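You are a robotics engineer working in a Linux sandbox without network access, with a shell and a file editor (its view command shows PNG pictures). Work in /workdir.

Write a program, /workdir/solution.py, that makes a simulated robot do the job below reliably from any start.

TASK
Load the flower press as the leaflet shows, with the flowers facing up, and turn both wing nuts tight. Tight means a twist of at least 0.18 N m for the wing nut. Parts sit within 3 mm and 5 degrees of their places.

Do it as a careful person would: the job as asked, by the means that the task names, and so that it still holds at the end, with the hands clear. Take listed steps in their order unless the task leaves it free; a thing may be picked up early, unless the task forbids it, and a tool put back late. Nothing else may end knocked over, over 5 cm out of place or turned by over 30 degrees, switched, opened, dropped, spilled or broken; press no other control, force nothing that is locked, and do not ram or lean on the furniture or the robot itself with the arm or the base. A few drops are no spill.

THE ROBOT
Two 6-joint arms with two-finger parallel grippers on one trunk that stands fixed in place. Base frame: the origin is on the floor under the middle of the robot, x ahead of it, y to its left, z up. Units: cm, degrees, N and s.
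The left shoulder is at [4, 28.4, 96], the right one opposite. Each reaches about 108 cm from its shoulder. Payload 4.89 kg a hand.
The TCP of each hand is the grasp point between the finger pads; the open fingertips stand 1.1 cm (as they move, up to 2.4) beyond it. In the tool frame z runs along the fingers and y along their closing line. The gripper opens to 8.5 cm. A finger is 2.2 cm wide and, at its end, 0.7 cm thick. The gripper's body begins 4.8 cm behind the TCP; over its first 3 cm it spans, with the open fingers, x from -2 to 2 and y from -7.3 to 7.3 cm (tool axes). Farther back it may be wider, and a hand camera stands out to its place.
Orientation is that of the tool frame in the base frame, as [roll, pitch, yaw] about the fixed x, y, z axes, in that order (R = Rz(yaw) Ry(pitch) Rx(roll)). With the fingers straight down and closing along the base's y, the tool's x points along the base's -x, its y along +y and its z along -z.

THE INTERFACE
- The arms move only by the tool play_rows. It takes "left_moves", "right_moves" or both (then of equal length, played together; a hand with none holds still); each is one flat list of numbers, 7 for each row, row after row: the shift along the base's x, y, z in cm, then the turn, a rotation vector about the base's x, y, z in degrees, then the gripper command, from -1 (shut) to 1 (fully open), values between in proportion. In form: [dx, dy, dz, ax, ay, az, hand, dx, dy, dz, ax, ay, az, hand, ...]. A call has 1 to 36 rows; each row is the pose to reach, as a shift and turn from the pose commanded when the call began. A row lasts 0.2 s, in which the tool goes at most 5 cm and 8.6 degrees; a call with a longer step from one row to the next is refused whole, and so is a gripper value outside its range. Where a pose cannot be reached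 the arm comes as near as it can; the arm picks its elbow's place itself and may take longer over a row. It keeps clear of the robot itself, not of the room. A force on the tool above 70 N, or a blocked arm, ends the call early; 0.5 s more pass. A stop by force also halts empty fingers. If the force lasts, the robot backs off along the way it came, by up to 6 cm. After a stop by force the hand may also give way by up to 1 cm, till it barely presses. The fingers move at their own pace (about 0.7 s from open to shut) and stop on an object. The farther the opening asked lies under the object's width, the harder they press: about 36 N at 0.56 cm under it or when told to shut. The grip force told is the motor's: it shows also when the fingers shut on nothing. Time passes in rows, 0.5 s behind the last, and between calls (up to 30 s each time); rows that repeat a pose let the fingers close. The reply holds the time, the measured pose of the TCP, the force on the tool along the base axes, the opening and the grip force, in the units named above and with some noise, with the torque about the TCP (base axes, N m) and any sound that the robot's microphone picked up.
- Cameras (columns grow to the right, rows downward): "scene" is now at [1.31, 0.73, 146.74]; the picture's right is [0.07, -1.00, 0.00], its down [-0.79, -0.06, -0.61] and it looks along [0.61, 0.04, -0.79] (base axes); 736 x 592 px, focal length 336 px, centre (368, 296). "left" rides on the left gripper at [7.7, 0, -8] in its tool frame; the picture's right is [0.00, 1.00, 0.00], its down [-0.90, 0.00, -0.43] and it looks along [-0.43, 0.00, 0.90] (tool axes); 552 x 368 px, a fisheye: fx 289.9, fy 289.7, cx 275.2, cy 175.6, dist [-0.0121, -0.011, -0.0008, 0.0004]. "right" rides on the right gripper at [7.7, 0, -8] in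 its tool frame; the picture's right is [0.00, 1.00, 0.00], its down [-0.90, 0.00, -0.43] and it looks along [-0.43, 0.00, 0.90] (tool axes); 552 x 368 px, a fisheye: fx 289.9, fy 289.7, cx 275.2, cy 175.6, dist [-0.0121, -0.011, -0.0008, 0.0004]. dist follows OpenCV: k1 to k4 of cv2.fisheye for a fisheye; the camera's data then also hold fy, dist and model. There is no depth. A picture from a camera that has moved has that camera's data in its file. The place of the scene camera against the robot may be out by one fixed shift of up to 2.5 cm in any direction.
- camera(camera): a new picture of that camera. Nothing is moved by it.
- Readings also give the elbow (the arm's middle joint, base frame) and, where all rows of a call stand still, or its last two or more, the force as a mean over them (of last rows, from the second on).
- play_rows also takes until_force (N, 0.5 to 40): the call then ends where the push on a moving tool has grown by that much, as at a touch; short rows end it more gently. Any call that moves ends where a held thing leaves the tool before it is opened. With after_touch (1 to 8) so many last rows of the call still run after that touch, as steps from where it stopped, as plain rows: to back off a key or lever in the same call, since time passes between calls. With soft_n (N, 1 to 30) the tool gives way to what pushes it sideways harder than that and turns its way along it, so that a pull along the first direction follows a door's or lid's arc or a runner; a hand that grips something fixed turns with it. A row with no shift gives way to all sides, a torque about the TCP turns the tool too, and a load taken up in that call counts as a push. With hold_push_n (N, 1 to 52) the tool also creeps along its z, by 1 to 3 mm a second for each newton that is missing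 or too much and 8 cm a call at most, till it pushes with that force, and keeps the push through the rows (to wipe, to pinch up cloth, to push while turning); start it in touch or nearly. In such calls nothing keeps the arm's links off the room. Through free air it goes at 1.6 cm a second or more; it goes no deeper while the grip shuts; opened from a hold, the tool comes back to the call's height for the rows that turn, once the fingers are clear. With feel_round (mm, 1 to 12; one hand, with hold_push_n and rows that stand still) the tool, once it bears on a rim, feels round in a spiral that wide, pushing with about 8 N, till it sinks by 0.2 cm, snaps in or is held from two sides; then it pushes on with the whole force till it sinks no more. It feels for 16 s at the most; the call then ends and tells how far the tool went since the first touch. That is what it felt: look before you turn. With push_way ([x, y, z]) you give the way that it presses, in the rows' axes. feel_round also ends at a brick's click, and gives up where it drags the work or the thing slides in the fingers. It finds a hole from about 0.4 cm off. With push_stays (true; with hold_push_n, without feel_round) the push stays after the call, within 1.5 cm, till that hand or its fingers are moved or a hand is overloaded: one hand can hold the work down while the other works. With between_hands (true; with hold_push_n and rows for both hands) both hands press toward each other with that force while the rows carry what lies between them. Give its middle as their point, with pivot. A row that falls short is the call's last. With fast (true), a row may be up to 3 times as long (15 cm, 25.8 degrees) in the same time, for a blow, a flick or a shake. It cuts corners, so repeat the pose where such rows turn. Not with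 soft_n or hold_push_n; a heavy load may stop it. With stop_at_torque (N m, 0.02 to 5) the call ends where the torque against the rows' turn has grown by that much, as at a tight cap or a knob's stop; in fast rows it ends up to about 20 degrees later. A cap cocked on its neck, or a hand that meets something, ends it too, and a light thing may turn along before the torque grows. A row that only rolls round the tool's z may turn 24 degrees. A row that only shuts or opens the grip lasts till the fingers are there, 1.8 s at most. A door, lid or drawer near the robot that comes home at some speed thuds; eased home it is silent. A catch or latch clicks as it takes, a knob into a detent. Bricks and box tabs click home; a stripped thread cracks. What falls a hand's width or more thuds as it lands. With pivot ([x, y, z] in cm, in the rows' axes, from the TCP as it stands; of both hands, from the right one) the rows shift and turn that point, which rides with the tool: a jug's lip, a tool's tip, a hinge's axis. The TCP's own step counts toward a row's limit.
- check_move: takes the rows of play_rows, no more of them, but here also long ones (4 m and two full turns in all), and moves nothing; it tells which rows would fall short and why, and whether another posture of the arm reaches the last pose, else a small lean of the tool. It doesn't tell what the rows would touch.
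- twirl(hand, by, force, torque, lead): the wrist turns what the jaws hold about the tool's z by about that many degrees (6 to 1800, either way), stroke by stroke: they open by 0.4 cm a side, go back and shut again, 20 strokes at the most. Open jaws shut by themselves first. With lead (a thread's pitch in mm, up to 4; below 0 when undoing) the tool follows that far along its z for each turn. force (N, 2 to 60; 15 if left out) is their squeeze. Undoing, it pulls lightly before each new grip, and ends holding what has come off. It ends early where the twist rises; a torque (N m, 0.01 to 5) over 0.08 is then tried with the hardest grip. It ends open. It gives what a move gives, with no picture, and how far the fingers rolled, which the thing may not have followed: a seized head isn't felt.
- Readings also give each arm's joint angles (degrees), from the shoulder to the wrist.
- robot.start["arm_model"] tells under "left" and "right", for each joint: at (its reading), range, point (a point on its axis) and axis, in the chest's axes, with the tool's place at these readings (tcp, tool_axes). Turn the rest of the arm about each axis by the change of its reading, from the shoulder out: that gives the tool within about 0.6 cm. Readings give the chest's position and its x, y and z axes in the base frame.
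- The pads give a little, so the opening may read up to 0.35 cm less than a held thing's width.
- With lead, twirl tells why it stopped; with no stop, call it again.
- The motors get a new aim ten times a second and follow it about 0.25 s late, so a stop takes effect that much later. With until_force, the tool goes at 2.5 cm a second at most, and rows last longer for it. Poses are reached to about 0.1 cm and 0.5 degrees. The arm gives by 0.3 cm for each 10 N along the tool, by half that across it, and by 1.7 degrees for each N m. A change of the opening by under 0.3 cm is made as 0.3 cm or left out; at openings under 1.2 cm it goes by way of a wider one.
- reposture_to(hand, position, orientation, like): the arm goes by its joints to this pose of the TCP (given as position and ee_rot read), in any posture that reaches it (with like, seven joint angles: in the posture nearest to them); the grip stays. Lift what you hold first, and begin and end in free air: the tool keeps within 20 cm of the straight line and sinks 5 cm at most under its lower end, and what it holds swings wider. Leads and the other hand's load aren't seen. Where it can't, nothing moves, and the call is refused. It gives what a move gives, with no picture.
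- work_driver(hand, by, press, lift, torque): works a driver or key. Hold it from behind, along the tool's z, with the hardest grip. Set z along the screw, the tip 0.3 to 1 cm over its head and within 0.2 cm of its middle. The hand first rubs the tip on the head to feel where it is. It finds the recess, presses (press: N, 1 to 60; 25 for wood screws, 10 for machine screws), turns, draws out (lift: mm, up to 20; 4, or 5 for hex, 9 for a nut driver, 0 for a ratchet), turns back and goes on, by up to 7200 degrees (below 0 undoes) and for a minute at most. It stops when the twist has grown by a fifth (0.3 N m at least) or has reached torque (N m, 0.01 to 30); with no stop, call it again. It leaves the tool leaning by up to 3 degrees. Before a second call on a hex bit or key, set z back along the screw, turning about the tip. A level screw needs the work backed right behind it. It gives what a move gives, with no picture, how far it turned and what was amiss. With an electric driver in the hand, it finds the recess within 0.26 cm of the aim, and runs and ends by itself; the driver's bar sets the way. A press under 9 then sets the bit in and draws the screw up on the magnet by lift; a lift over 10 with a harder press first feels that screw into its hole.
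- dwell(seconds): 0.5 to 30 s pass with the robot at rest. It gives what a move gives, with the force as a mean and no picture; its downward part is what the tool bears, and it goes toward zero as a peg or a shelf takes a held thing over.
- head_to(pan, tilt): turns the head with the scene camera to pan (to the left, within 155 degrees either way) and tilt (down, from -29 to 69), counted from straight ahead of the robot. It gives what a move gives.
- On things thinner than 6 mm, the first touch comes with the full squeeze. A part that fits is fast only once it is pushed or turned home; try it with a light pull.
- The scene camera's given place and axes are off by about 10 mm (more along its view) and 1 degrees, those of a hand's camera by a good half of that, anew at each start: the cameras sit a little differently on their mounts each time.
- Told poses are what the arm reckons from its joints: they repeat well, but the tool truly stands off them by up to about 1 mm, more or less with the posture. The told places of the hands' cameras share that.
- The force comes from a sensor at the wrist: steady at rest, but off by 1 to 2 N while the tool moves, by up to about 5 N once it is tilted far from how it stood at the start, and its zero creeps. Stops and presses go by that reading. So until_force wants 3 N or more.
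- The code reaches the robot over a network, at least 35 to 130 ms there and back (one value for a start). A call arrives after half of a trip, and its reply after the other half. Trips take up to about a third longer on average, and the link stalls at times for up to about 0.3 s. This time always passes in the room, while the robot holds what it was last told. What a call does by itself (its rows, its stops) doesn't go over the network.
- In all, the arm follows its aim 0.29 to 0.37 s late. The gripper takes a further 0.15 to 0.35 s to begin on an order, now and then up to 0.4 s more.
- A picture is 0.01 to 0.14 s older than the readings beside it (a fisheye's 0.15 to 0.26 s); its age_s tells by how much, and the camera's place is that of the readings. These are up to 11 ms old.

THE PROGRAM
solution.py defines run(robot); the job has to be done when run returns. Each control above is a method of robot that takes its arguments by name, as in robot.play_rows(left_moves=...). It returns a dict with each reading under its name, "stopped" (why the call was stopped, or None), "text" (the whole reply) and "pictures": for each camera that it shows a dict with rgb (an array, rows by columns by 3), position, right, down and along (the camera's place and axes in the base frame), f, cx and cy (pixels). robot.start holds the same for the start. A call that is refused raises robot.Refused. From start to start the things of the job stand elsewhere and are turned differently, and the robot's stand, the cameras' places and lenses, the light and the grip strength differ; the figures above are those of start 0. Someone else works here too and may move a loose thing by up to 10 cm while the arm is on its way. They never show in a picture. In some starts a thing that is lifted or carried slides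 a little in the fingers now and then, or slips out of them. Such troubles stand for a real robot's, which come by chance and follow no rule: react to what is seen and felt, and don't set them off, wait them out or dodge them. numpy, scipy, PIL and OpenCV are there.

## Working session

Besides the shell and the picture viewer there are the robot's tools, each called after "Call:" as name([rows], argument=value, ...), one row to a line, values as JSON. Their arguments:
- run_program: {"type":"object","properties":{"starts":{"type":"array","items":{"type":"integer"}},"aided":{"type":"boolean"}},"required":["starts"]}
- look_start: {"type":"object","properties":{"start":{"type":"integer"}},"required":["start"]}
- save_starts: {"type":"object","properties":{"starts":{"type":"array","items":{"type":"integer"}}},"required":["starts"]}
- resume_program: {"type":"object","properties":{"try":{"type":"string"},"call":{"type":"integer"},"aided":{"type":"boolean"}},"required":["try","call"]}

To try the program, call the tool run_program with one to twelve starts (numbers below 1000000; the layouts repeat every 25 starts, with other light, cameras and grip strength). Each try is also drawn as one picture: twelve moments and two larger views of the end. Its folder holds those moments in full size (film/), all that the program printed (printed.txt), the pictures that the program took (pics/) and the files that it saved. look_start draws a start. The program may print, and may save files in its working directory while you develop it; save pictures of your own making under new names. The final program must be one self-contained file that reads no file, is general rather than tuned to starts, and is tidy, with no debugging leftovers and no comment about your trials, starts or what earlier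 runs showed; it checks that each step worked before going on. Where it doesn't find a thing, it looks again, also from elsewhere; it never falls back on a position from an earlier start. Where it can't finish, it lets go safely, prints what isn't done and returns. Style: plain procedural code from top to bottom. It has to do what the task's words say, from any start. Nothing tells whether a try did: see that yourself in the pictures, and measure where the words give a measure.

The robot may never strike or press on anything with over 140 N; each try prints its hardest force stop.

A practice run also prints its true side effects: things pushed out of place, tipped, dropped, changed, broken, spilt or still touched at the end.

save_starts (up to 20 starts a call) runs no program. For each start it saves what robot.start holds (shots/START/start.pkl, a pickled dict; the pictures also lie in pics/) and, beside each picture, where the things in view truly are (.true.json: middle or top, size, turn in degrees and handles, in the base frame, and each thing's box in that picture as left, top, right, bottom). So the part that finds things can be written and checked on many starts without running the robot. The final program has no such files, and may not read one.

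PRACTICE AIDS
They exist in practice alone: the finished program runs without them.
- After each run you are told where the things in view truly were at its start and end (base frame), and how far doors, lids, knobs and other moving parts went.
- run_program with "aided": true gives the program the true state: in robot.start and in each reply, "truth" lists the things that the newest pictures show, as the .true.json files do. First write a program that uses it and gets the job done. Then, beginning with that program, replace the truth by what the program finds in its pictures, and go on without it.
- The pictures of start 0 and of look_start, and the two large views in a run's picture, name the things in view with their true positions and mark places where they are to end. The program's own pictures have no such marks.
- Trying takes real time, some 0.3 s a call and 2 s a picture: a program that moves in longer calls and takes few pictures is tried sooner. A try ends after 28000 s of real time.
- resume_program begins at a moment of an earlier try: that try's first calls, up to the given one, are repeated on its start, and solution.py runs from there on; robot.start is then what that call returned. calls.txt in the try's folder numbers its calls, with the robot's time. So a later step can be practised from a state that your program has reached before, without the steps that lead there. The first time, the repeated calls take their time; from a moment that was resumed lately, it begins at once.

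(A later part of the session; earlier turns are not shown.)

```bash
cd /workdir && cat src/a_head.py src/b_arms.py
```

```text
"""Loads the flower press as its leaflet shows and turns both wing nuts tight.

Lengths are in cm, angles in degrees. A pose is a 4 x 4 matrix in the base frame.
A part's frame stands in the middle of its underside, with x along its length.
"""
from contextlib import suppress
from itertools import product
from types import SimpleNamespace

import cv2
import numpy as np
from numpy.linalg import inv, norm
from scipy.optimize import minimize
from scipy.spatial.transform import Rotation

HANDS = ("left", "right")
X, Y, Z = np.eye(3)

# The kit. The leaflet's order of layers, from the base up.
ORDER = ("pink", "plain", "blue", "plain", "yellow", "plain", "plate")
BOARD = np.array([76.0, 34.0])
RAIL, RAIL_X = np.array([0.8, 4.4, 1.0]), 5.5
BASE = np.array([19.8, 8.0, 1.8])
BOLT_X, BOLT_TOP, BOLT_RADIUS, HOLE_RADIUS = 8.0, 6.3, 0.29, 0.37
BLOTTER = np.array([19.0, 5.4, 0.4])
PLATE = np.array([19.0, 5.4, 1.2])
WASHER = np.array([2.2, 2.2, 0.2])
NUT, PITCH = np.array([3.6, 1.5, 1.9]), 0.1
HUB_RADIUS, HUB_FLATS, HUB_HEIGHT = 0.75, 1.39, 0.9
WING = np.array([(0.7, 0.25), (1.6, 0.75), (1.8, 1.4), (1.45, 1.87), (1.05, 1.8), (0.6, 0.9)])
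WING_THICK, WING_WIDTH = 0.28, 1.0
SIDES = (-1, 1)

# The twist to tighten to, in N m: well above the 0.18 asked, and below what would turn the whole press.
TIGHT = 0.35

# Each layer's log red/green and green/blue, and how far its print stands out from them.
LOOKS = {"plain": (0.03, 0.02, 0.0), "pink": (0.28, -0.11, 0.85), "blue": (-0.15, -0.14, 0.6),
         "yellow": (0.09, 0.61, 0.7), "plate": (0.34, 0.30, 0.15)}

# The hand, in the tool frame.
CAMERA = np.array([7.7, 0.0, -8.0])
HAND_BALLS = np.array([(0, 4.6, -6.3, 2.4), (0, -4.6, -6.3, 2.4), (0, 0, -9.5, 4.0), (0, 0, -15, 4.5),
                       (0, 0, -24, 6.5), (7.9, 0, -9.0, 2.6), (5.0, 0, -11.0, 2.0)])
FULL_OPEN = 8.5
GIVE = 0.03  # cm for each newton along the tool

# What the program knows as it goes.
W = SimpleNamespace()


class Trouble(Exception):
    """A step did not work out."""


# ---------------------------------------------------------------- geometry

def shift(vector):
    pose = np.eye(4)
    pose[:3, 3] = vector
    return pose


def twist(vector):
    """The turn given by a rotation vector."""
    pose = np.eye(4)
    pose[:3, :3] = cv2.Rodrigues(np.radians(np.asarray(vector, float)))[0]
    return pose


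def nudge(six):
    return shift(six[:3]) @ twist(six[3:6])


def turn_of(pose):
    return Rotation.from_matrix(pose[:3, :3]).as_rotvec(degrees=True)


def place(pose):
    return pose[:3, 3]


def axes(pose):
    return shift(-place(pose)) @ pose


def carried(pose, points):
    return np.asarray(points, float) @ pose[:3, :3].T + place(pose)


def yaw_of(pose):
    return np.degrees(np.arctan2(pose[1, 0], pose[0, 0]))


def tilt_of(pose):
    """The angle between a pose's z axis and the vertical."""
    return np.degrees(np.arccos(min(1.0, abs(pose[2, 2]))))


def level(position, yaw=0.0):
    return shift(position) @ twist(Z * yaw)


def down(yaw, tilt=0.0, lean=0.0):
    """Fingers down, camera looking toward yaw; tilt points them forward, lean to the side."""
    return twist(Z * yaw) @ twist(-Y * tilt) @ twist(X * lean) @ twist(Y * 180)


def sind(angle):
    return np.sin(np.radians(angle))


def cosd(angle):
    return np.cos(np.radians(angle))


def ring(count):
    angles = np.arange(count) * 360 / count
    return np.stack([cosd(angles), sind(angles), 0 * angles], -1)


def about(point, angle):
    """The turn about the vertical through a point."""
    return level(point, angle) @ shift(-np.asarray(point))


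def cheapest(options):
    return min(options, key=lambda option: option[0])


def size_of(kind):
    return {"plate": PLATE, "washer": WASHER, "nut": NUT}.get(kind, BLOTTER)


def nut_pieces():
    """The corners of the nut's eight-sided hub and of its two wings."""
    hub = np.vstack([HUB_RADIUS * ring(8), HUB_RADIUS * ring(8) + Z * HUB_HEIGHT])
    return [hub] + [np.array([(side * x, y * WING_THICK / 2, z) for x, z in WING for y in SIDES]) for side in SIDES]


def shape_of(kind):
    """Points that span a part."""
    if kind == "nut":
        return np.vstack(nut_pieces())
    return np.array(list(product(np.linspace(-0.5, 0.5, 9), (-0.5, 0, 0.5), (0, 1)))) * size_of(kind)


def box(pose, size):
    """A box standing on a pose, as its middle pose and half sizes."""
    return pose @ shift(Z * size[2] / 2), np.asarray(size, float) / 2


def gaps(points, boxes):
    """Each point's distance to the nearest box."""
    local = [np.abs((points - place(pose)) @ pose[:3, :3]) - half for pose, half in boxes]
    return norm(np.maximum(local, 0), axis=-1).min(0)


def screened(eye, sights, boxes):
    """Whether each sight line, from the eye to eye + sight, runs through a box."""
    hit = np.zeros(sights.shape[:-1], bool)
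    for pose, half in boxes:
        start, step = (eye - place(pose)) @ pose[:3, :3], sights @ pose[:3, :3] + 1e-9
        one, other = (-half - start) / step, (half - start) / step
        enter, leave = np.minimum(one, other).max(-1), np.maximum(one, other).min(-1)
        hit |= (enter < leave) & (enter < 1) & (leave > 0)
    return hit


# ---------------------------------------------------------------- the arms

def learn_arm(hand):
    model = W.robot.start["arm_model"][hand]
    points, across = np.array(model["point"]), np.array(model["axis"][1])
    to_tool, tool_z = np.array(model["tcp"]) - points[5], np.array(model["tool_axes"])[:, 2]
    return SimpleNamespace(
        side=1 if hand == "left" else -1,
        root=np.array(W.robot.start["chest position"]) + points[0],
        upper=norm(np.cross(points[3] - points[1], across)),
        fore=norm(np.cross(points[4] - points[3], across)),
        aside=abs((points[5] - points[0]) @ across),
        link=norm(np.cross(to_tool, tool_z)), hand=to_tool @ tool_z,
        limits=np.array(model["range"])[[0, 1, 3, 4, 5, 6]])


def other(hand):
    return HANDS[1 - HANDS.index(hand)]


def posture(hand, pose):
    """The six joint angles for a pose and the place of the forearm's end, or None."""
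    arm, along = W.arm[hand], pose[:3, 2]
    wrist = place(pose) - arm.hand * along - arm.root
    radius = norm(wrist[:2])
    if radius < arm.aside + 1:
        return None
    swing = np.arctan2(wrist[1], wrist[0]) + arm.side * np.arcsin(arm.aside / radius)
    out = np.array([np.cos(swing), np.sin(swing), 0])
    across = np.array([-out[1], out[0], 0])
    link = ((along @ out) * Z - along[2] * out) / (np.hypot(along @ out, along[2]) + 1e-9)
    end = wrist - arm.link * link
    far, high = end @ out, end[2]
    bend = (far ** 2 + high ** 2 - arm.upper ** 2 - arm.fore ** 2) / (2 * arm.upper * arm.fore)
    if abs(bend) > 1:
        return None
    elbow = np.arccos(bend)
    shoulder = np.arctan2(far, high) - np.arctan2(arm.fore * np.sin(elbow), arm.upper + arm.fore * bend)
    angles = [-arm.side * swing, shoulder, elbow, shoulder + elbow + np.arctan2(link[2], link @ out),
              np.arccos(-arm.side * across @ along),
              np.arctan2(-arm.side * link @ pose[:3, 1], -link @ pose[:3, 0])]
    return np.degrees(angles), arm.root + end


def tip(width):
    """How far the fingertips stand beyond the TCP at an opening."""
    return 1.1 + 0.935 * (np.sqrt(5.715 ** 2 - (width / 2 - 0.49) ** 2) - 4.30)


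def fingers(width):
    """Points on the fingers and their links at an opening, in the tool frame."""
    profile = ((1.1, 0.0, 0.0), (1.1, 0.7, 0.0), (1.1, 1.1, 1.2), (1.1, 1.4, 2.6), (1.9, 3.0, 4.6))
    return np.array([(along * half, side * (width / 2 + out), tip(width) - back)
                     for (half, out, back), along, side in product(profile, (-1, 0, 1), SIDES)])


def load(hand):
    """Points on what a hand holds, in the tool frame."""
    if W.held is None or hand != W.worker:
        return np.zeros((0, 3))
    return carried(W.held.grip, shape_of(W.held.kind))


def strain(hand, pose, margin=1.0):
    """Zero for an easy pose, more near the arm's limits, infinite where it can't or mustn't go."""
    found = posture(hand, pose)
    if found is None:
        return np.inf
    angles, forearm_end = found
    limits = W.arm[hand].limits
    spare = np.minimum(angles - limits[:, 0], limits[:, 1] - angles)
    balls = np.vstack([carried(pose, HAND_BALLS[:, :3]), forearm_end])
    room = (gaps(balls, W.obstacles) - np.append(HAND_BALLS[:, 3], 7.0)).min()
    apart = norm((balls - W.arm[other(hand)].root)[:, :2], axis=1).min()
    elbow_in = sind(angles[0]) * sind(min(angles[1], 0))
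    leeway = min(spare.min() - 2, (spare[2] - 5) / 2, (angles[1] + 36) / 4, (0.35 - elbow_in) / 0.04, (apart - 35) / 3)
    if leeway < margin or room < 0.2 + 0.3 * max(margin, 0):
        return np.inf
    return (max(0, 28 - spare[2]) / 10 + max(0, 12 - spare[5]) / 10 + max(0, abs(angles[0]) - 55) / 15
            + max(0, 2.5 - room) + max(0, 50 - apart) / 6)


def strain_at(hand, pose, rise=7.0):
    """The strain of working at a pose and of coming down to it."""
    return strain(hand, pose) + strain(hand, shift(Z * rise) @ pose)


def wrist_cost(hand, pose):
    """Prefers the middle of the wrist's range."""
    found = posture(hand, pose)
    return np.inf if found is None else abs(found[0][5]) / 300


def swing_and_yaw(pose):
    axis = np.cross(-Z, pose[:3, 2])
    swing = axis / (norm(axis) + 1e-12) * np.degrees(np.arctan2(norm(axis), -pose[2, 2]))
    return swing, yaw_of(twist(-swing) @ pose @ twist(Y * 180))


def line(start, goal, step=4.0, long_way=False):
    """The rows of a straight move, turning the short or the long way round."""
    (swing0, yaw0), (swing1, yaw1) = swing_and_yaw(start), swing_and_yaw(goal)
    spin = (yaw1 - yaw0 + 180) % 360 - 180
    spin -= np.copysign(360, spin) * long_way
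    path = place(goal) - place(start)
    count = int(max(norm(path) / step, (abs(spin) + norm(swing1 - swing0)) / 8)) + 1
    return [shift(place(start) + f * path) @ twist(swing0 + f * (swing1 - swing0)) @ down(yaw0 + f * spin)
            for f in np.arange(1, count + 1) / count]


def passable(hand, rows, parts, margin):
    """Whether the arm can follow the rows and keep the given points of the hand clear."""
    points = np.array([carried(row, parts) for row in rows])
    points = np.vstack([points, (points[1:] + points[:-1]) / 2]).reshape(-1, 3)
    if gaps(points, W.obstacles).min() < 1.0 or any(np.isinf(strain(hand, row, margin)) for row in rows):
        return False
    wrists = [posture(hand, row)[0][5] for row in rows]
    return np.abs(np.diff(wrists)).max(initial=0) < 90


def crossing(hand, start, goal, parts, margin):
    """Rows that go up, across and down to a pose, or None; a long way leads over all that may stand on the board."""
    far = norm((place(goal) - place(start))[:2]) > 14
    for height in W.top + np.roll([0, 6, 10, 13, 17, 22, 30, 38], -2 * far):
        one, two = (shift(Z * max(0, height - end[2, 3])) @ end for end in (start, goal))
        for long_way in (False, True):
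            across = line(one, two, long_way=long_way)
            if passable(hand, [one] + across, parts, margin):
                return line(start, one) + across + line(two, goal)
    return None


def yaw_ahead(hand, target):
    return np.degrees(np.arctan2(*(target - W.arm[hand].root)[1::-1]))


def route(hand, goal, width):
    """Rows to a pose, straight across or else by way of easy poses nearer to the shoulder."""
    start = W.aim[hand]
    parts = np.vstack([fingers(width), fingers(W.width[hand]), load(hand)])
    hubs = [level(W.arm[hand].root, yaw_ahead(hand, place(end))) @ shift((50, 0, 6)) @ down(0) for end in (start, goal)]
    for margin, stops in product((0, -4), ([], hubs[:1], hubs[1:], hubs)):
        poses = [start, *stops, goal]
        legs = [crossing(hand, one, two, parts, margin) for one, two in zip(poses, poses[1:])]
        if all(legs):
            return sum(legs, [])
    raise Trouble(f"the {hand} arm has no way there")


def measured(hand):
    pose = shift(W.reply[hand + "_position"])
    pose[:3, :3] = Rotation.from_euler("xyz", W.reply[hand + "_ee_rot"], degrees=True).as_matrix()
    return pose


def opening(hand):
    return W.reply[hand + "_gripper_width"]


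def play(hand, rows, width=None, rest=2, **options):
    """Leads the hand through the rows. True where a touch, twist or feeling that was asked for ended it."""
    if width is not None:
        W.width[hand] = width
    grip = np.clip(2 * W.width[hand] / FULL_OPEN - 1, -1, 1)
    rows = rows + rows[-1:] * rest
    while rows:
        start, numbers, count = W.aim[hand], [], 0
        for row in rows[:36]:
            spin = turn_of(row @ inv(start))
            if norm(spin) > 160:
                break
            numbers += [*(place(row) - place(start)), *spin, grip]
            count += 1
        try:
            W.reply = W.robot.play_rows(**{hand + "_moves": [float(n) for n in numbers]}, **options)
        except W.robot.Refused as refusal:
            raise Trouble(f"a move was refused: {refusal}") from None
        W.aim[hand], rows = rows[count - 1], rows[count:]
        if "hold_push_n" in options:
            creep = Z * (measured(hand)[2, 3] - GIVE * options["hold_push_n"] - W.aim[hand][2, 3])
            W.aim[hand], *rows = [shift(creep) @ row for row in [W.aim[hand]] + rows]
        stopped, short = W.reply["stopped"], "out of reach" in W.reply["text"]
        if stopped or short:
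            W.aim[hand] = measured(hand)
            if stopped and ("asked" in stopped or "feel_round" in options):
                return True
            raise Trouble(stopped or f"the {hand} arm fell short")
    return False


def move(hand, goal, width=None, step=4.0, **options):
    return play(hand, line(W.aim[hand], goal, step), width, **options)


def lift(hand, height, **options):
    return move(hand, shift(Z * height) @ W.aim[hand], **options)


def set_opening(hand, width):
    """Opens or shuts the fingers; a thing that jolts between them may cut the first go short."""
    try:
        play(hand, [W.aim[hand]], width, rest=3)
    except Trouble as trouble:
        if "left the tool" not in str(trouble):
            raise
        play(hand, [W.aim[hand]], rest=3)


def settle(hand, goal):
    """Moves to a pose in free air and takes out what the arm is off by."""
    move(hand, goal)
    for _ in range(3):
        now = measured(hand)
        miss, spin = place(goal) - place(now), turn_of(goal @ inv(now))
        if np.abs(miss).max() < 0.06 and abs(spin[2]) < 0.25 and norm(spin) < 0.8:
            break
        gain = 1.0 if norm(miss) > 0.2 else 0.7
        W.aim[hand] = shift(place(goal) - gain * miss) @ twist(-gain * spin) @ axes(goal)
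        move(hand, goal)


def park(hand):
    home = shift(W.arm[hand].root + (38, 22 * W.arm[hand].side, 20)) @ down(40 * W.arm[hand].side)
    if norm(place(W.aim[hand]) - place(home)) > 1:
        play(hand, route(hand, home, W.width[hand]))


def travel(hand, goal, width=None):
    """Takes the hand to a pose in free air, with the other arm out of the way."""
    park(other(hand))
    W.worker = hand
    if norm(place(measured(hand)) - place(W.aim[hand])) > 0.25:
        W.aim[hand] = measured(hand)
    play(hand, route(hand, goal, W.width[hand] if width is None else width), width)


def loose(*kinds):
    return [thing for thing in W.loose if thing.kind in kinds]


def forget(thing):
    W.loose = [one for one in W.loose if one is not thing]
    survey_obstacles()


def stack_height():
    return BASE[2] + sum(size_of(kind)[2] for kind in W.stack)


def bolt(side, height):
    """The point on a bolt's axis at a height above the board."""
    return carried(W.base, (side * BOLT_X, 0, height))


def things_on_board(but=None):
    """Boxes for the press, the racks' rails, the washers' pegs and the loose parts."""
    boxes = [box(W.base, BASE), box(W.base, (*BLOTTER[:2], stack_height()))]
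    boxes += [box(shift(bolt(side, 0)), (0.6, 0.6, BOLT_TOP)) for side in SIDES]
    boxes += [box(shift(bolt(side, BOLT_TOP - 1)), (NUT[0], NUT[0], NUT[2] + 1)) for side in W.nuts]
    boxes += [box(rack @ shift((side * RAIL_X, 0, -RAIL[2])), RAIL) for rack in W.racks for side in SIDES]
    boxes += [box(shift(peg), (1.2, 1.2, 1.2)) for peg in W.pegs]
    return boxes + [box(thing.pose, size_of(thing.kind)) for thing in W.loose if thing is not but]


def survey_obstacles():
    """What the arms keep clear of: the table, the leaflet and basket behind the board, and what is on it."""
    slope = W.board @ shift((0, 19.3, -1)) @ twist(-X * 28.5)
    W.obstacles = [box(W.board @ shift(-Z * 20), (300, 300, 20)), box(slope @ shift(Y * 20), (110, 40, 32)),
                   box(W.board @ shift(Y * 49), (110, 40, 38))] + things_on_board()
```

```bash
cd /workdir && cat src/c_vision.py src/d_small.py
```

```text
# ---------------------------------------------------------------- pictures

def project(view, points):
    local = (np.asarray(points, float) - place(view.pose)) @ view.pose[:3, :3]
    radius = np.hypot(local[..., 0], local[..., 1]) + 1e-12
    angle = np.arctan2(radius, local[..., 2])
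    bent = angle * np.polyval(view.lens, angle * angle)
    return view.centre + view.focal * local[..., :2] * (bent / radius)[..., None]


def sight_lines(view, pixels):
    flat = (pixels - view.centre) / view.focal
    angle = bent = norm(flat, axis=-1, keepdims=True) + 1e-12
    for _ in range(6):
        angle = bent / np.polyval(view.lens, angle * angle)
    return np.concatenate([flat * np.sin(angle) / bent, np.cos(angle)], -1) @ view.pose[:3, :3].T


def pick_pixels(image, pixels):
    spots = pixels.astype(np.float32).reshape(-1, pixels.shape[-2], 2)
    values = cv2.remap(image, spots[..., 0], spots[..., 1], cv2.INTER_LINEAR, borderValue=(np.nan,) * 3)
    return values.reshape(*pixels.shape[:-1], *image.shape[2:])


def sample(view, points):
    return pick_pixels(view.tint, project(view, points))


def top_view(view, centre, radius, pitch):
    """The picture laid out on a level square around a point, and the points of that square."""
    steps = np.arange(-int(radius / pitch), int(radius / pitch) + 1) * pitch
    points = centre + steps[None, :, None] * X + steps[:, None, None] * Y
    return sample(view, points), points


def hand_boxes(tool, width):
    """What hides the view: palm, fingers and their links."""
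    boxes = [(tool @ shift(-Z * 9.4), np.array([3.0, 7.0, 3.0])), (tool @ shift(-Z * 6.0), np.array([2.0, 7.0, 1.3]))]
    for side in (-1, 1):
        boxes += [(tool @ shift((0, side * (width / 2 + 0.65), tip(width) - 2.2)), np.array([1.25, 0.75, 2.3])),
                  (tool @ shift((0, side * (width / 2 + 1.6), tip(width) - 5.4)), np.array([1.9, 1.7, 2.3])),
                  (tool @ shift((0, side * (width / 4 + 3.0), tip(width) - 7.0)), np.array([1.9, 2.8, 1.7]))]
    return boxes


def make_view(picture, hand):
    """A hand's picture as log brightness, red/green and green/blue, blank where the hand hides it."""
    told = shift(carried(measured(hand), CAMERA))
    frame = np.array([picture["right"], picture["down"], picture["along"]]).T
    told[:3, :3] = Rotation.from_matrix(frame).as_matrix()
    red, green, blue = np.log(picture["rgb"].astype(np.float32) + 6).transpose(2, 0, 1)
    view = SimpleNamespace(
        hand=hand, told=told, pose=told @ nudge(W.mount[hand]), tool=measured(hand), covers=[],
        focal=np.array([picture["f"], picture["fy"]]), centre=np.array([picture["cx"], picture["cy"]]),
        lens=[*picture["dist"][::-1], 1.0], tint=np.dstack([(red + green + blue) / 3, red - green, green - blue]))
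    pixels = np.dstack(np.meshgrid(np.arange(red.shape[1]), np.arange(red.shape[0])))[::2, ::2]
    hidden = screened(place(view.pose), 30 * sight_lines(view, pixels), hand_boxes(view.tool, opening(hand)))
    view.tint[cv2.resize(hidden.astype(np.uint8), red.shape[::-1]) > 0] = np.nan
    return view


def look(hand):
    return make_view(W.robot.camera(camera=hand)["pictures"][hand], hand)


def vantage(hand, target, height, yaws, ahead=12.0, tilts=(0, -12, 12, -24, 24, 34)):
    """The easiest pose that has the camera that high over a target, which lies that far ahead of the fingers' line."""
    best = np.inf, None
    for tilt, lean, (rank, yaw) in product(tilts, (0, -12, 12), enumerate(yaws)):
        cost = abs(tilt - tilts[0]) / 8 + abs(lean) / 6 + rank / 20
        if cost >= best[0]:
            continue
        pose = down(yaw, tilt, lean)
        sight = carried(pose, (-sind(ahead), 0, cosd(ahead)))
        pose = shift(target + sight * height / sight[2] - carried(pose, CAMERA)) @ pose
        parts = carried(pose, np.vstack([fingers(0.0), fingers(FULL_OPEN), load(hand)]))
        if gaps(parts, W.obstacles).min() > 1.2:
            best = cheapest([best, (cost + strain(hand, pose), pose)])
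    return best


def yaws_from(hand):
    """All headings, the nearest to the hand's present one first."""
    return swing_and_yaw(W.aim[hand])[1] + np.array([0, 30, -30, 60, -60, 90, -90, 120, -120, 150, -150, 180])


def look_at(hand, target, height, yaws=None, width=None, **how):
    """Takes a picture of a target from about that high, or from higher where the hand has no room."""
    for rise in (0, 3, 7):
        cost, pose = vantage(hand, target, height + rise, yaws_from(hand) if yaws is None else yaws, **how)
        if np.isfinite(cost):
            travel(hand, pose, width)
            return look(hand)
    raise Trouble(f"the {hand} camera can't get there")


def look_round(hand, target, yaw, turns):
    """Close pictures of a small thing from several sides."""
    views = []
    for turn in turns:
        with suppress(Trouble):
            views.append(look_at(hand, target, 14, yaw + turn + np.array([0, 25, -25, 50, -50]), FULL_OPEN, ahead=27))
    if len(views) < 2:
        raise Trouble(f"the {hand} camera can't get round it")
    return views


def nearer_hand(target):
    return min(HANDS, key=lambda hand: vantage(hand, target, 22, yaws_from(hand))[0] + 0.5 * (hand != W.worker))


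# ---------------------------------------------------------------- outlines

def box_outline(size, eye):
    """Points on a box's silhouette from an eye in its frame, with their outward and running directions."""
    rows = []
    for axis, sign in product((0, 1), (-1, 1)):
        outward, running = sign * np.eye(3)[axis], np.eye(3)[1 - axis]
        height = 0.0 if eye @ outward > size[axis] / 2 else size[2]
        half = size[1 - axis] / 2 - 0.2
        for along in np.linspace(-half, half, 36):
            rows.append([outward * size[axis] / 2 + running * along + Z * height, outward, running])
    return np.array(rows)


def circle_outline(centre, radius, count, sign=1):
    return np.stack([centre + radius * ring(count), sign * ring(count), np.cross(Z, ring(count))], 1)


def base_outline(eye):
    """The base's silhouette and those of its bare bolts."""
    rows = list(box_outline(BASE, eye))
    for foot in (X * side * BOLT_X for side in SIDES if side not in W.nuts):
        away = (foot - eye) * (1, 1, 0) / norm((foot - eye)[:2])
        for side, height in product(SIDES, np.linspace(max(stack_height() + 0.5, 4.3), BOLT_TOP - 0.2, 6)):
            outward = side * np.cross(Z, away)
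            rows.append([foot + BOLT_RADIUS * outward + Z * height, outward, Z])
        end = circle_outline(foot + Z * (BOLT_TOP - 0.08), BOLT_RADIUS, 20)
        rows += list(end[end[:, 1] @ away > 0.5])
    return np.array(rows)


def top_outline(eye):
    """The upper edges of the top layer."""
    rows = box_outline(BLOTTER * (1, 1, 0), eye)
    rows[:, 0, 2] = stack_height()
    return rows


def press_outline(eye):
    return np.vstack([base_outline(eye)] + [top_outline(eye)] * bool(W.stack))


def card_outline(kind):
    size = size_of(kind)
    holes = [circle_outline(X * x + Z * size[2], HOLE_RADIUS, 18, -1) for x in (-BOLT_X, BOLT_X)]
    return lambda eye: np.vstack([box_outline(size, eye), *holes])


def washer_outline(eye):
    rim = circle_outline(Z * WASHER[2], WASHER[0] / 2, 48)
    rim[:, 0, 2] *= rim[:, 1] @ eye < WASHER[0] / 2
    return rim


def crossings(view, pose, outline, reach):
    """Where the picture's edges cross an outline, and how strong they are."""
    model = outline(carried(inv(pose), place(view.pose)))
    points = carried(pose, model[:, 0])
    pixels = project(view, points)
    running = project(view, carried(pose, model[:, 0] + 0.01 * model[:, 2])) - pixels
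    outward = project(view, carried(pose, model[:, 0] + 0.01 * model[:, 1])) - pixels
    running /= norm(running, axis=1, keepdims=True)
    normals = running[:, ::-1] * (1, -1)
    normals *= np.sign((normals * outward).sum(1, keepdims=True))
    span = max(2.0, reach * view.focal[0] / norm(place(pose) - place(view.pose)))
    offsets = np.arange(-int(2 * span) - 3, int(2 * span) + 4) / 2
    across = pixels[:, None] + offsets[:, None] * normals[:, None]
    profile = np.mean([pick_pixels(view.tint, across + k * running[:, None]) for k in (-1, 0, 1)], 0)
    steps = norm((profile[:, 4:] - profile[:, :-4]) * (1.0, 1.5, 1.2), axis=-1)
    offsets = offsets[2:-2]
    seen = ~np.isnan(steps).any(1) & ~screened(place(view.pose), points - place(view.pose), view.covers)
    steps = steps[seen]
    peak = (steps * np.exp(-0.5 * (offsets / span) ** 2))[:, 1:-1].argmax(1) + 1
    before, size, after = (steps[np.arange(len(steps)), peak + k] for k in (-1, 0, 1))
    found = offsets[peak] + 0.5 * np.clip((after - before) / (2 * np.maximum(2 * size - before - after, 1e-4)), -2, 2)
    return SimpleNamespace(points=model[seen, 0], endwise=np.abs(model[seen, 1, 0]) > 0.7, normals=normals[seen],
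                           pixels=pixels[seen] + found[:, None] * normals[seen], sizes=size)


def misses(view, pose, edges):
    return ((project(view, carried(pose, edges.points)) - edges.pixels) * edges.normals).sum(1)


def descend(residuals, free, freedom, sizes, scale):
    """Robust least squares, with each unknown held to about its freedom."""
    weights = np.clip(sizes / 0.15, 0, 1)
    for _ in range(4):
        miss = residuals(free)
        slopes = np.array([residuals(free + 1e-3 * unit) - miss for unit in np.eye(len(free))]).T / 1e-3
        trust = weights / (1 + (miss / scale) ** 2)
        free = free - np.linalg.solve(slopes.T @ (trust[:, None] * slopes) + np.diag(freedom ** -2.0),
                                      slopes.T @ (trust * miss) + free / freedom ** 2)
    return free


def fit(views, pose, outline, freedom, reaches=(0.6, 0.35, 0.2, 0.12), needed=40, apart=False):
    """The pose, near the given one, whose outline lies on the pictures' edges, and the share of it that does.

    With apart, the share is that of the ends or of the sides, whichever is the lower.
    """
    def residuals(trial):
        return trial[6] + np.concatenate([misses(view, pose @ nudge(trial), edge) for view, edge in zip(views, edges)])

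    free = np.zeros(7)
    for reach in reaches:
        edges = [crossings(view, pose @ nudge(free), outline, reach) for view in views]
        sizes = np.concatenate([edge.sizes for edge in edges])
        if len(sizes) < needed:
            return pose, 0.0
        free = descend(residuals, free, np.append(freedom, 0.3), sizes, max(0.5, 4 * reach))
    met = (np.abs(residuals(free)) < 1.0 + 0.3 * apart) & (sizes > 0.05)
    endwise = np.concatenate([edge.endwise for edge in edges]) & apart
    return pose @ nudge(free), min(met[group].mean() for group in (endwise, ~endwise) if group.sum() >= 8)


def best_fit(views, guesses, outline, freedom, **how):
    """The best of the fits from several first guesses."""
    best = guesses[0], -1.0
    for guess in guesses:
        best = max(best, fit(views, guess, outline, freedom, **how), key=lambda found: found[1])
        if best[1] > 0.9:
            break
    return best


def find_oblongs(view, centre, radius, size, least=2.6):
    """Poses of level oblongs of a size whose tops lie at the centre's height, best first."""
    pitch = 0.25
    image, points = top_view(view, centre, radius + size[0] / 2 + 1, pitch)
    middle = (len(image) - 1) / 2
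    half_length, half_width = (int(round(side / 2 / pitch)) for side in size[:2])
    near = norm(points - centre, axis=-1) < radius
    found = []
    for yaw in range(0, 180, 3):
        spin = cv2.getRotationMatrix2D((middle, middle), yaw, 1)
        turned = cv2.warpAffine(image, spin, image.shape[:2], borderValue=(np.nan,) * 3)
        sides = []
        for axis, half, window in ((0, half_width, (2 * half_length - 3, 1)), (1, half_length, (1, 2 * half_width - 3))):
            step = np.roll(turned, 2, axis) - np.roll(turned, -2, axis)
            known = cv2.blur(np.isfinite(step[..., 0]).astype(np.float32), window)[..., None]
            step = cv2.blur(np.nan_to_num(step).clip(-0.8, 0.8), window) / np.maximum(known, 0.6)
            sides += [np.roll(step, -half, axis), -np.roll(step, half, axis)]
        heading = sum(sides) * np.float32((0.3, 1.5, 1.5))
        heading /= np.sqrt(np.einsum("ijk,ijk->ij", heading, heading))[..., None] + 1e-6
        votes = [np.tanh(np.einsum("ijk,ijk->ij", side, heading) / 0.2) for side in sides]
        score = (sum(votes) - np.abs(votes[0] - votes[1])) * near
        for row, column in np.argwhere((score > least) & (score == cv2.dilate(score, np.ones((9, 9), np.uint8)))):
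            position = carried(level(centre, yaw), points[row, column] - centre) - Z * size[2]
            found.append((score[row, column], level(position, yaw)))
    best = []
    for _, pose in sorted(found, key=lambda option: -option[0]):
        if all(norm(place(pose) - place(kept)) > 3.0 for kept in best):
            best.append(pose)
    return best


def kind_of(view, pose, size):
    """The kind of layer whose colour and print an oblong has, or None."""
    outline = box_outline(size * (1, 1, 0), Z)
    rim = sample(view, carried(pose, outline[:, 0] - 0.35 * outline[:, 1] + Z * size[2]))
    middle = sample(view, carried(pose, list(product(np.linspace(-6, 6, 25), (-0.8, 0, 0.8), size[2:]))))
    rim, middle = (values[np.isfinite(values).all(1), 1:] for values in (rim, middle))
    if len(rim) < 40 or len(middle) < 12:
        return None
    colour = np.median(rim, 0)
    looks = np.append(colour, np.percentile(norm(middle - colour, axis=1), 70))
    unlike, kind = cheapest((norm((looks - usual) * (1.0, 0.6, 0.3)), kind) for kind, usual in LOOKS.items())
    return kind if unlike < 0.25 else None


# ---------------------------------------------------------------- washers and nuts in pictures

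def wood_tint(view):
    """The board's green/blue in a picture."""
    spots = np.array(list(product(np.linspace(-0.45, 0.45, 40), np.linspace(-0.45, 0.45, 20), [0]))) * (*BOARD, 0)
    values = sample(view, carried(W.board, spots))[:, 2]
    return np.nanmedian(values) if np.isfinite(values).any() else np.nan


def goldness(view, tint):
    """1 for the nuts' brass, -1 for anything else, 0 where nothing is seen."""
    return np.nan_to_num(np.clip((tint[..., 2] - wood_tint(view) - 0.3) / 0.15, -1, 1))


def nut_spots(view, centre, radius):
    """The middles of clearly brass patches that are about as large as a nut."""
    pitch = 0.15
    image, points = top_view(view, centre, radius, pitch)
    gold = cv2.morphologyEx((goldness(view, image) > 0).astype(np.uint8), cv2.MORPH_CLOSE, np.ones((4, 4)))
    count, labels, stats, _ = cv2.connectedComponentsWithStats(gold)
    patches = [labels == label for label in range(1, count)
               if 1.3 < stats[label, 4] * pitch ** 2 < 11 and stats[label, 2:4].max() * pitch < 7.5]
    return [points[patch].mean(0) for patch in patches if np.nanpercentile(image[patch, 2], 80) > wood_tint(view) + 0.65]


def washer_spots(view, centre, radius):
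    """The middles of grey discs as large as a washer."""
    pitch = 0.15
    image, points = top_view(view, centre, radius, pitch)
    image = cv2.blur(np.nan_to_num(image - (0, 0, wood_tint(view))).astype(np.float32), (2, 2))
    inside, outside = (np.array([np.roll(image, np.rint(way[:2] * reach / pitch).astype(int), (0, 1))
                                 for way in ring(12)]) for reach in (0.8, 1.45))
    steps = (inside - outside) * np.float32((0.4, 1.5, 1.5))
    heading = steps.sum(0)
    heading /= norm(heading, axis=-1, keepdims=True) + 1e-6
    score = np.tanh((steps * heading).sum(-1) / 0.15).mean(0) * (inside[..., 2].mean(0) < -0.12)
    spots = []
    for row, column in np.argwhere((score > 0.85) & (score == cv2.dilate(score, np.ones((15, 15), np.uint8)))):
        pose, share = fit([view], level(points[row, column]), washer_outline, (1, 1, 0.6, 15, 15, 0.01),
                          (0.3, 0.2, 0.12), needed=30)
        spots += [place(pose)] * bool(score[row, column] + share > 1.73)
    return spots


def meeting_point(views, points, near):
    """Where the sight lines from the views to their points meet; near settles what they leave open."""
    matrix, vector = 0.01 * np.eye(3), 0.01 * near
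    for view, point in zip(views, points):
        along = (point - place(view.pose)) / norm(point - place(view.pose))
        across = np.eye(3) - np.outer(along, along)
        matrix, vector = matrix + across, vector + across @ point
    return np.linalg.solve(matrix, vector)


def pinpoint(views, spots_in, near):
    """The place of the small thing that is nearest to a point, if two views or more show it, or None."""
    sightings = [(view, min(spots, key=lambda spot: norm(spot - near)))
                 for view in views for spots in [spots_in(view, near, 6)] if spots]
    return meeting_point(*zip(*sightings), near) if len(sightings) > 1 else None


def nut_windows(views, centre, zoom=3):
    """Enlarged cuts of the views round a point, as goldness."""
    windows = []
    for view in views:
        half = 2.9 * view.focal[0] / norm(centre - place(view.pose))
        corner, steps = project(view, centre) - half, np.arange(0, 2 * half, 1 / zoom)
        gold = goldness(view, pick_pixels(view.tint, corner + np.dstack(np.meshgrid(steps, steps))))
        windows.append((view, corner, zoom, gold.astype(np.float32), np.maximum(gold, 0).sum() + 1))
    return windows


def nut_overlap(windows, pose, pieces=nut_pieces()):
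    """How well a nut at a pose covers the brass in the windows and nothing else; 1 at best."""
    shares = []
    for view, corner, zoom, gold, area in windows:
        mask = np.zeros(gold.shape, np.uint8)
        for piece in pieces:
            pixels = (project(view, carried(pose, piece)) - corner) * zoom * 16
            cv2.fillConvexPoly(mask, cv2.convexHull(pixels.astype(np.int32)), 1, shift=4)
        shares.append(cv2.mean(gold, mask)[0] * cv2.countNonZero(mask) / area)
    return np.mean(shares)


def refine_nut(windows, pose, freedom):
    """The pose near the given one, within about the freedom, that matches the windows best, and how well."""
    def moved(free):
        six = np.zeros(6)
        six[used] = free * freedom[used]
        return shift(six[:3]) @ shift(middle) @ twist(six[3:]) @ shift(-middle) @ pose

    freedom, middle = np.array(freedom, float), carried(pose, Z * HUB_RADIUS)
    used = np.flatnonzero(freedom)
    simplex = 0.6 * np.vstack([np.zeros(len(used)), np.eye(len(used))])
    best = minimize(lambda free: 0.003 * free @ free - nut_overlap(windows, moved(free)), simplex[0], method="Nelder-Mead",
                    options={"initial_simplex": simplex, "xatol": 0.03, "fatol": 0.002, "maxfev": 300})
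    return moved(best.x), nut_overlap(windows, moved(best.x))


def nut_pose(views, centre):
    """The pose of the nut at a point, standing or lying, and how well it matches the views."""
    windows = nut_windows(views, centre)
    attitudes = [twist(Z * yaw) for yaw in range(0, 180, 15)]
    attitudes += [twist(Z * yaw) @ twist(X * pitch) @ twist(Z * roll)
                  for yaw in range(0, 360, 15) for pitch, roll in ((90, -19), (90, 0), (90, 19), (120, 0))]
    guesses = sorted((shift(centre) @ attitude @ shift(-Z * 0.8) for attitude in attitudes),
                     key=lambda pose: -nut_overlap(windows, pose))
    guesses = guesses[:3] + [next(pose for pose in guesses if (tilt_of(pose) < 45) == upright) for upright in (True, False)]
    pose, _ = max((refine_nut(windows, pose, (0.25, 0.25, 0.25, 12, 12, 15)) for pose in guesses), key=lambda found: found[1])
    if pose[2, 2] > cosd(15):
        return refine_nut(windows, level(place(pose), yaw_of(pose)), (0.15, 0.15, 0.15, 0, 0, 8))
    pose = pose @ twist(Z * 180 * (pose[2, 1] < 0))
    return refine_nut(windows, pose, (0.15, 0.15, 0.15, 8, 8, 8))
```

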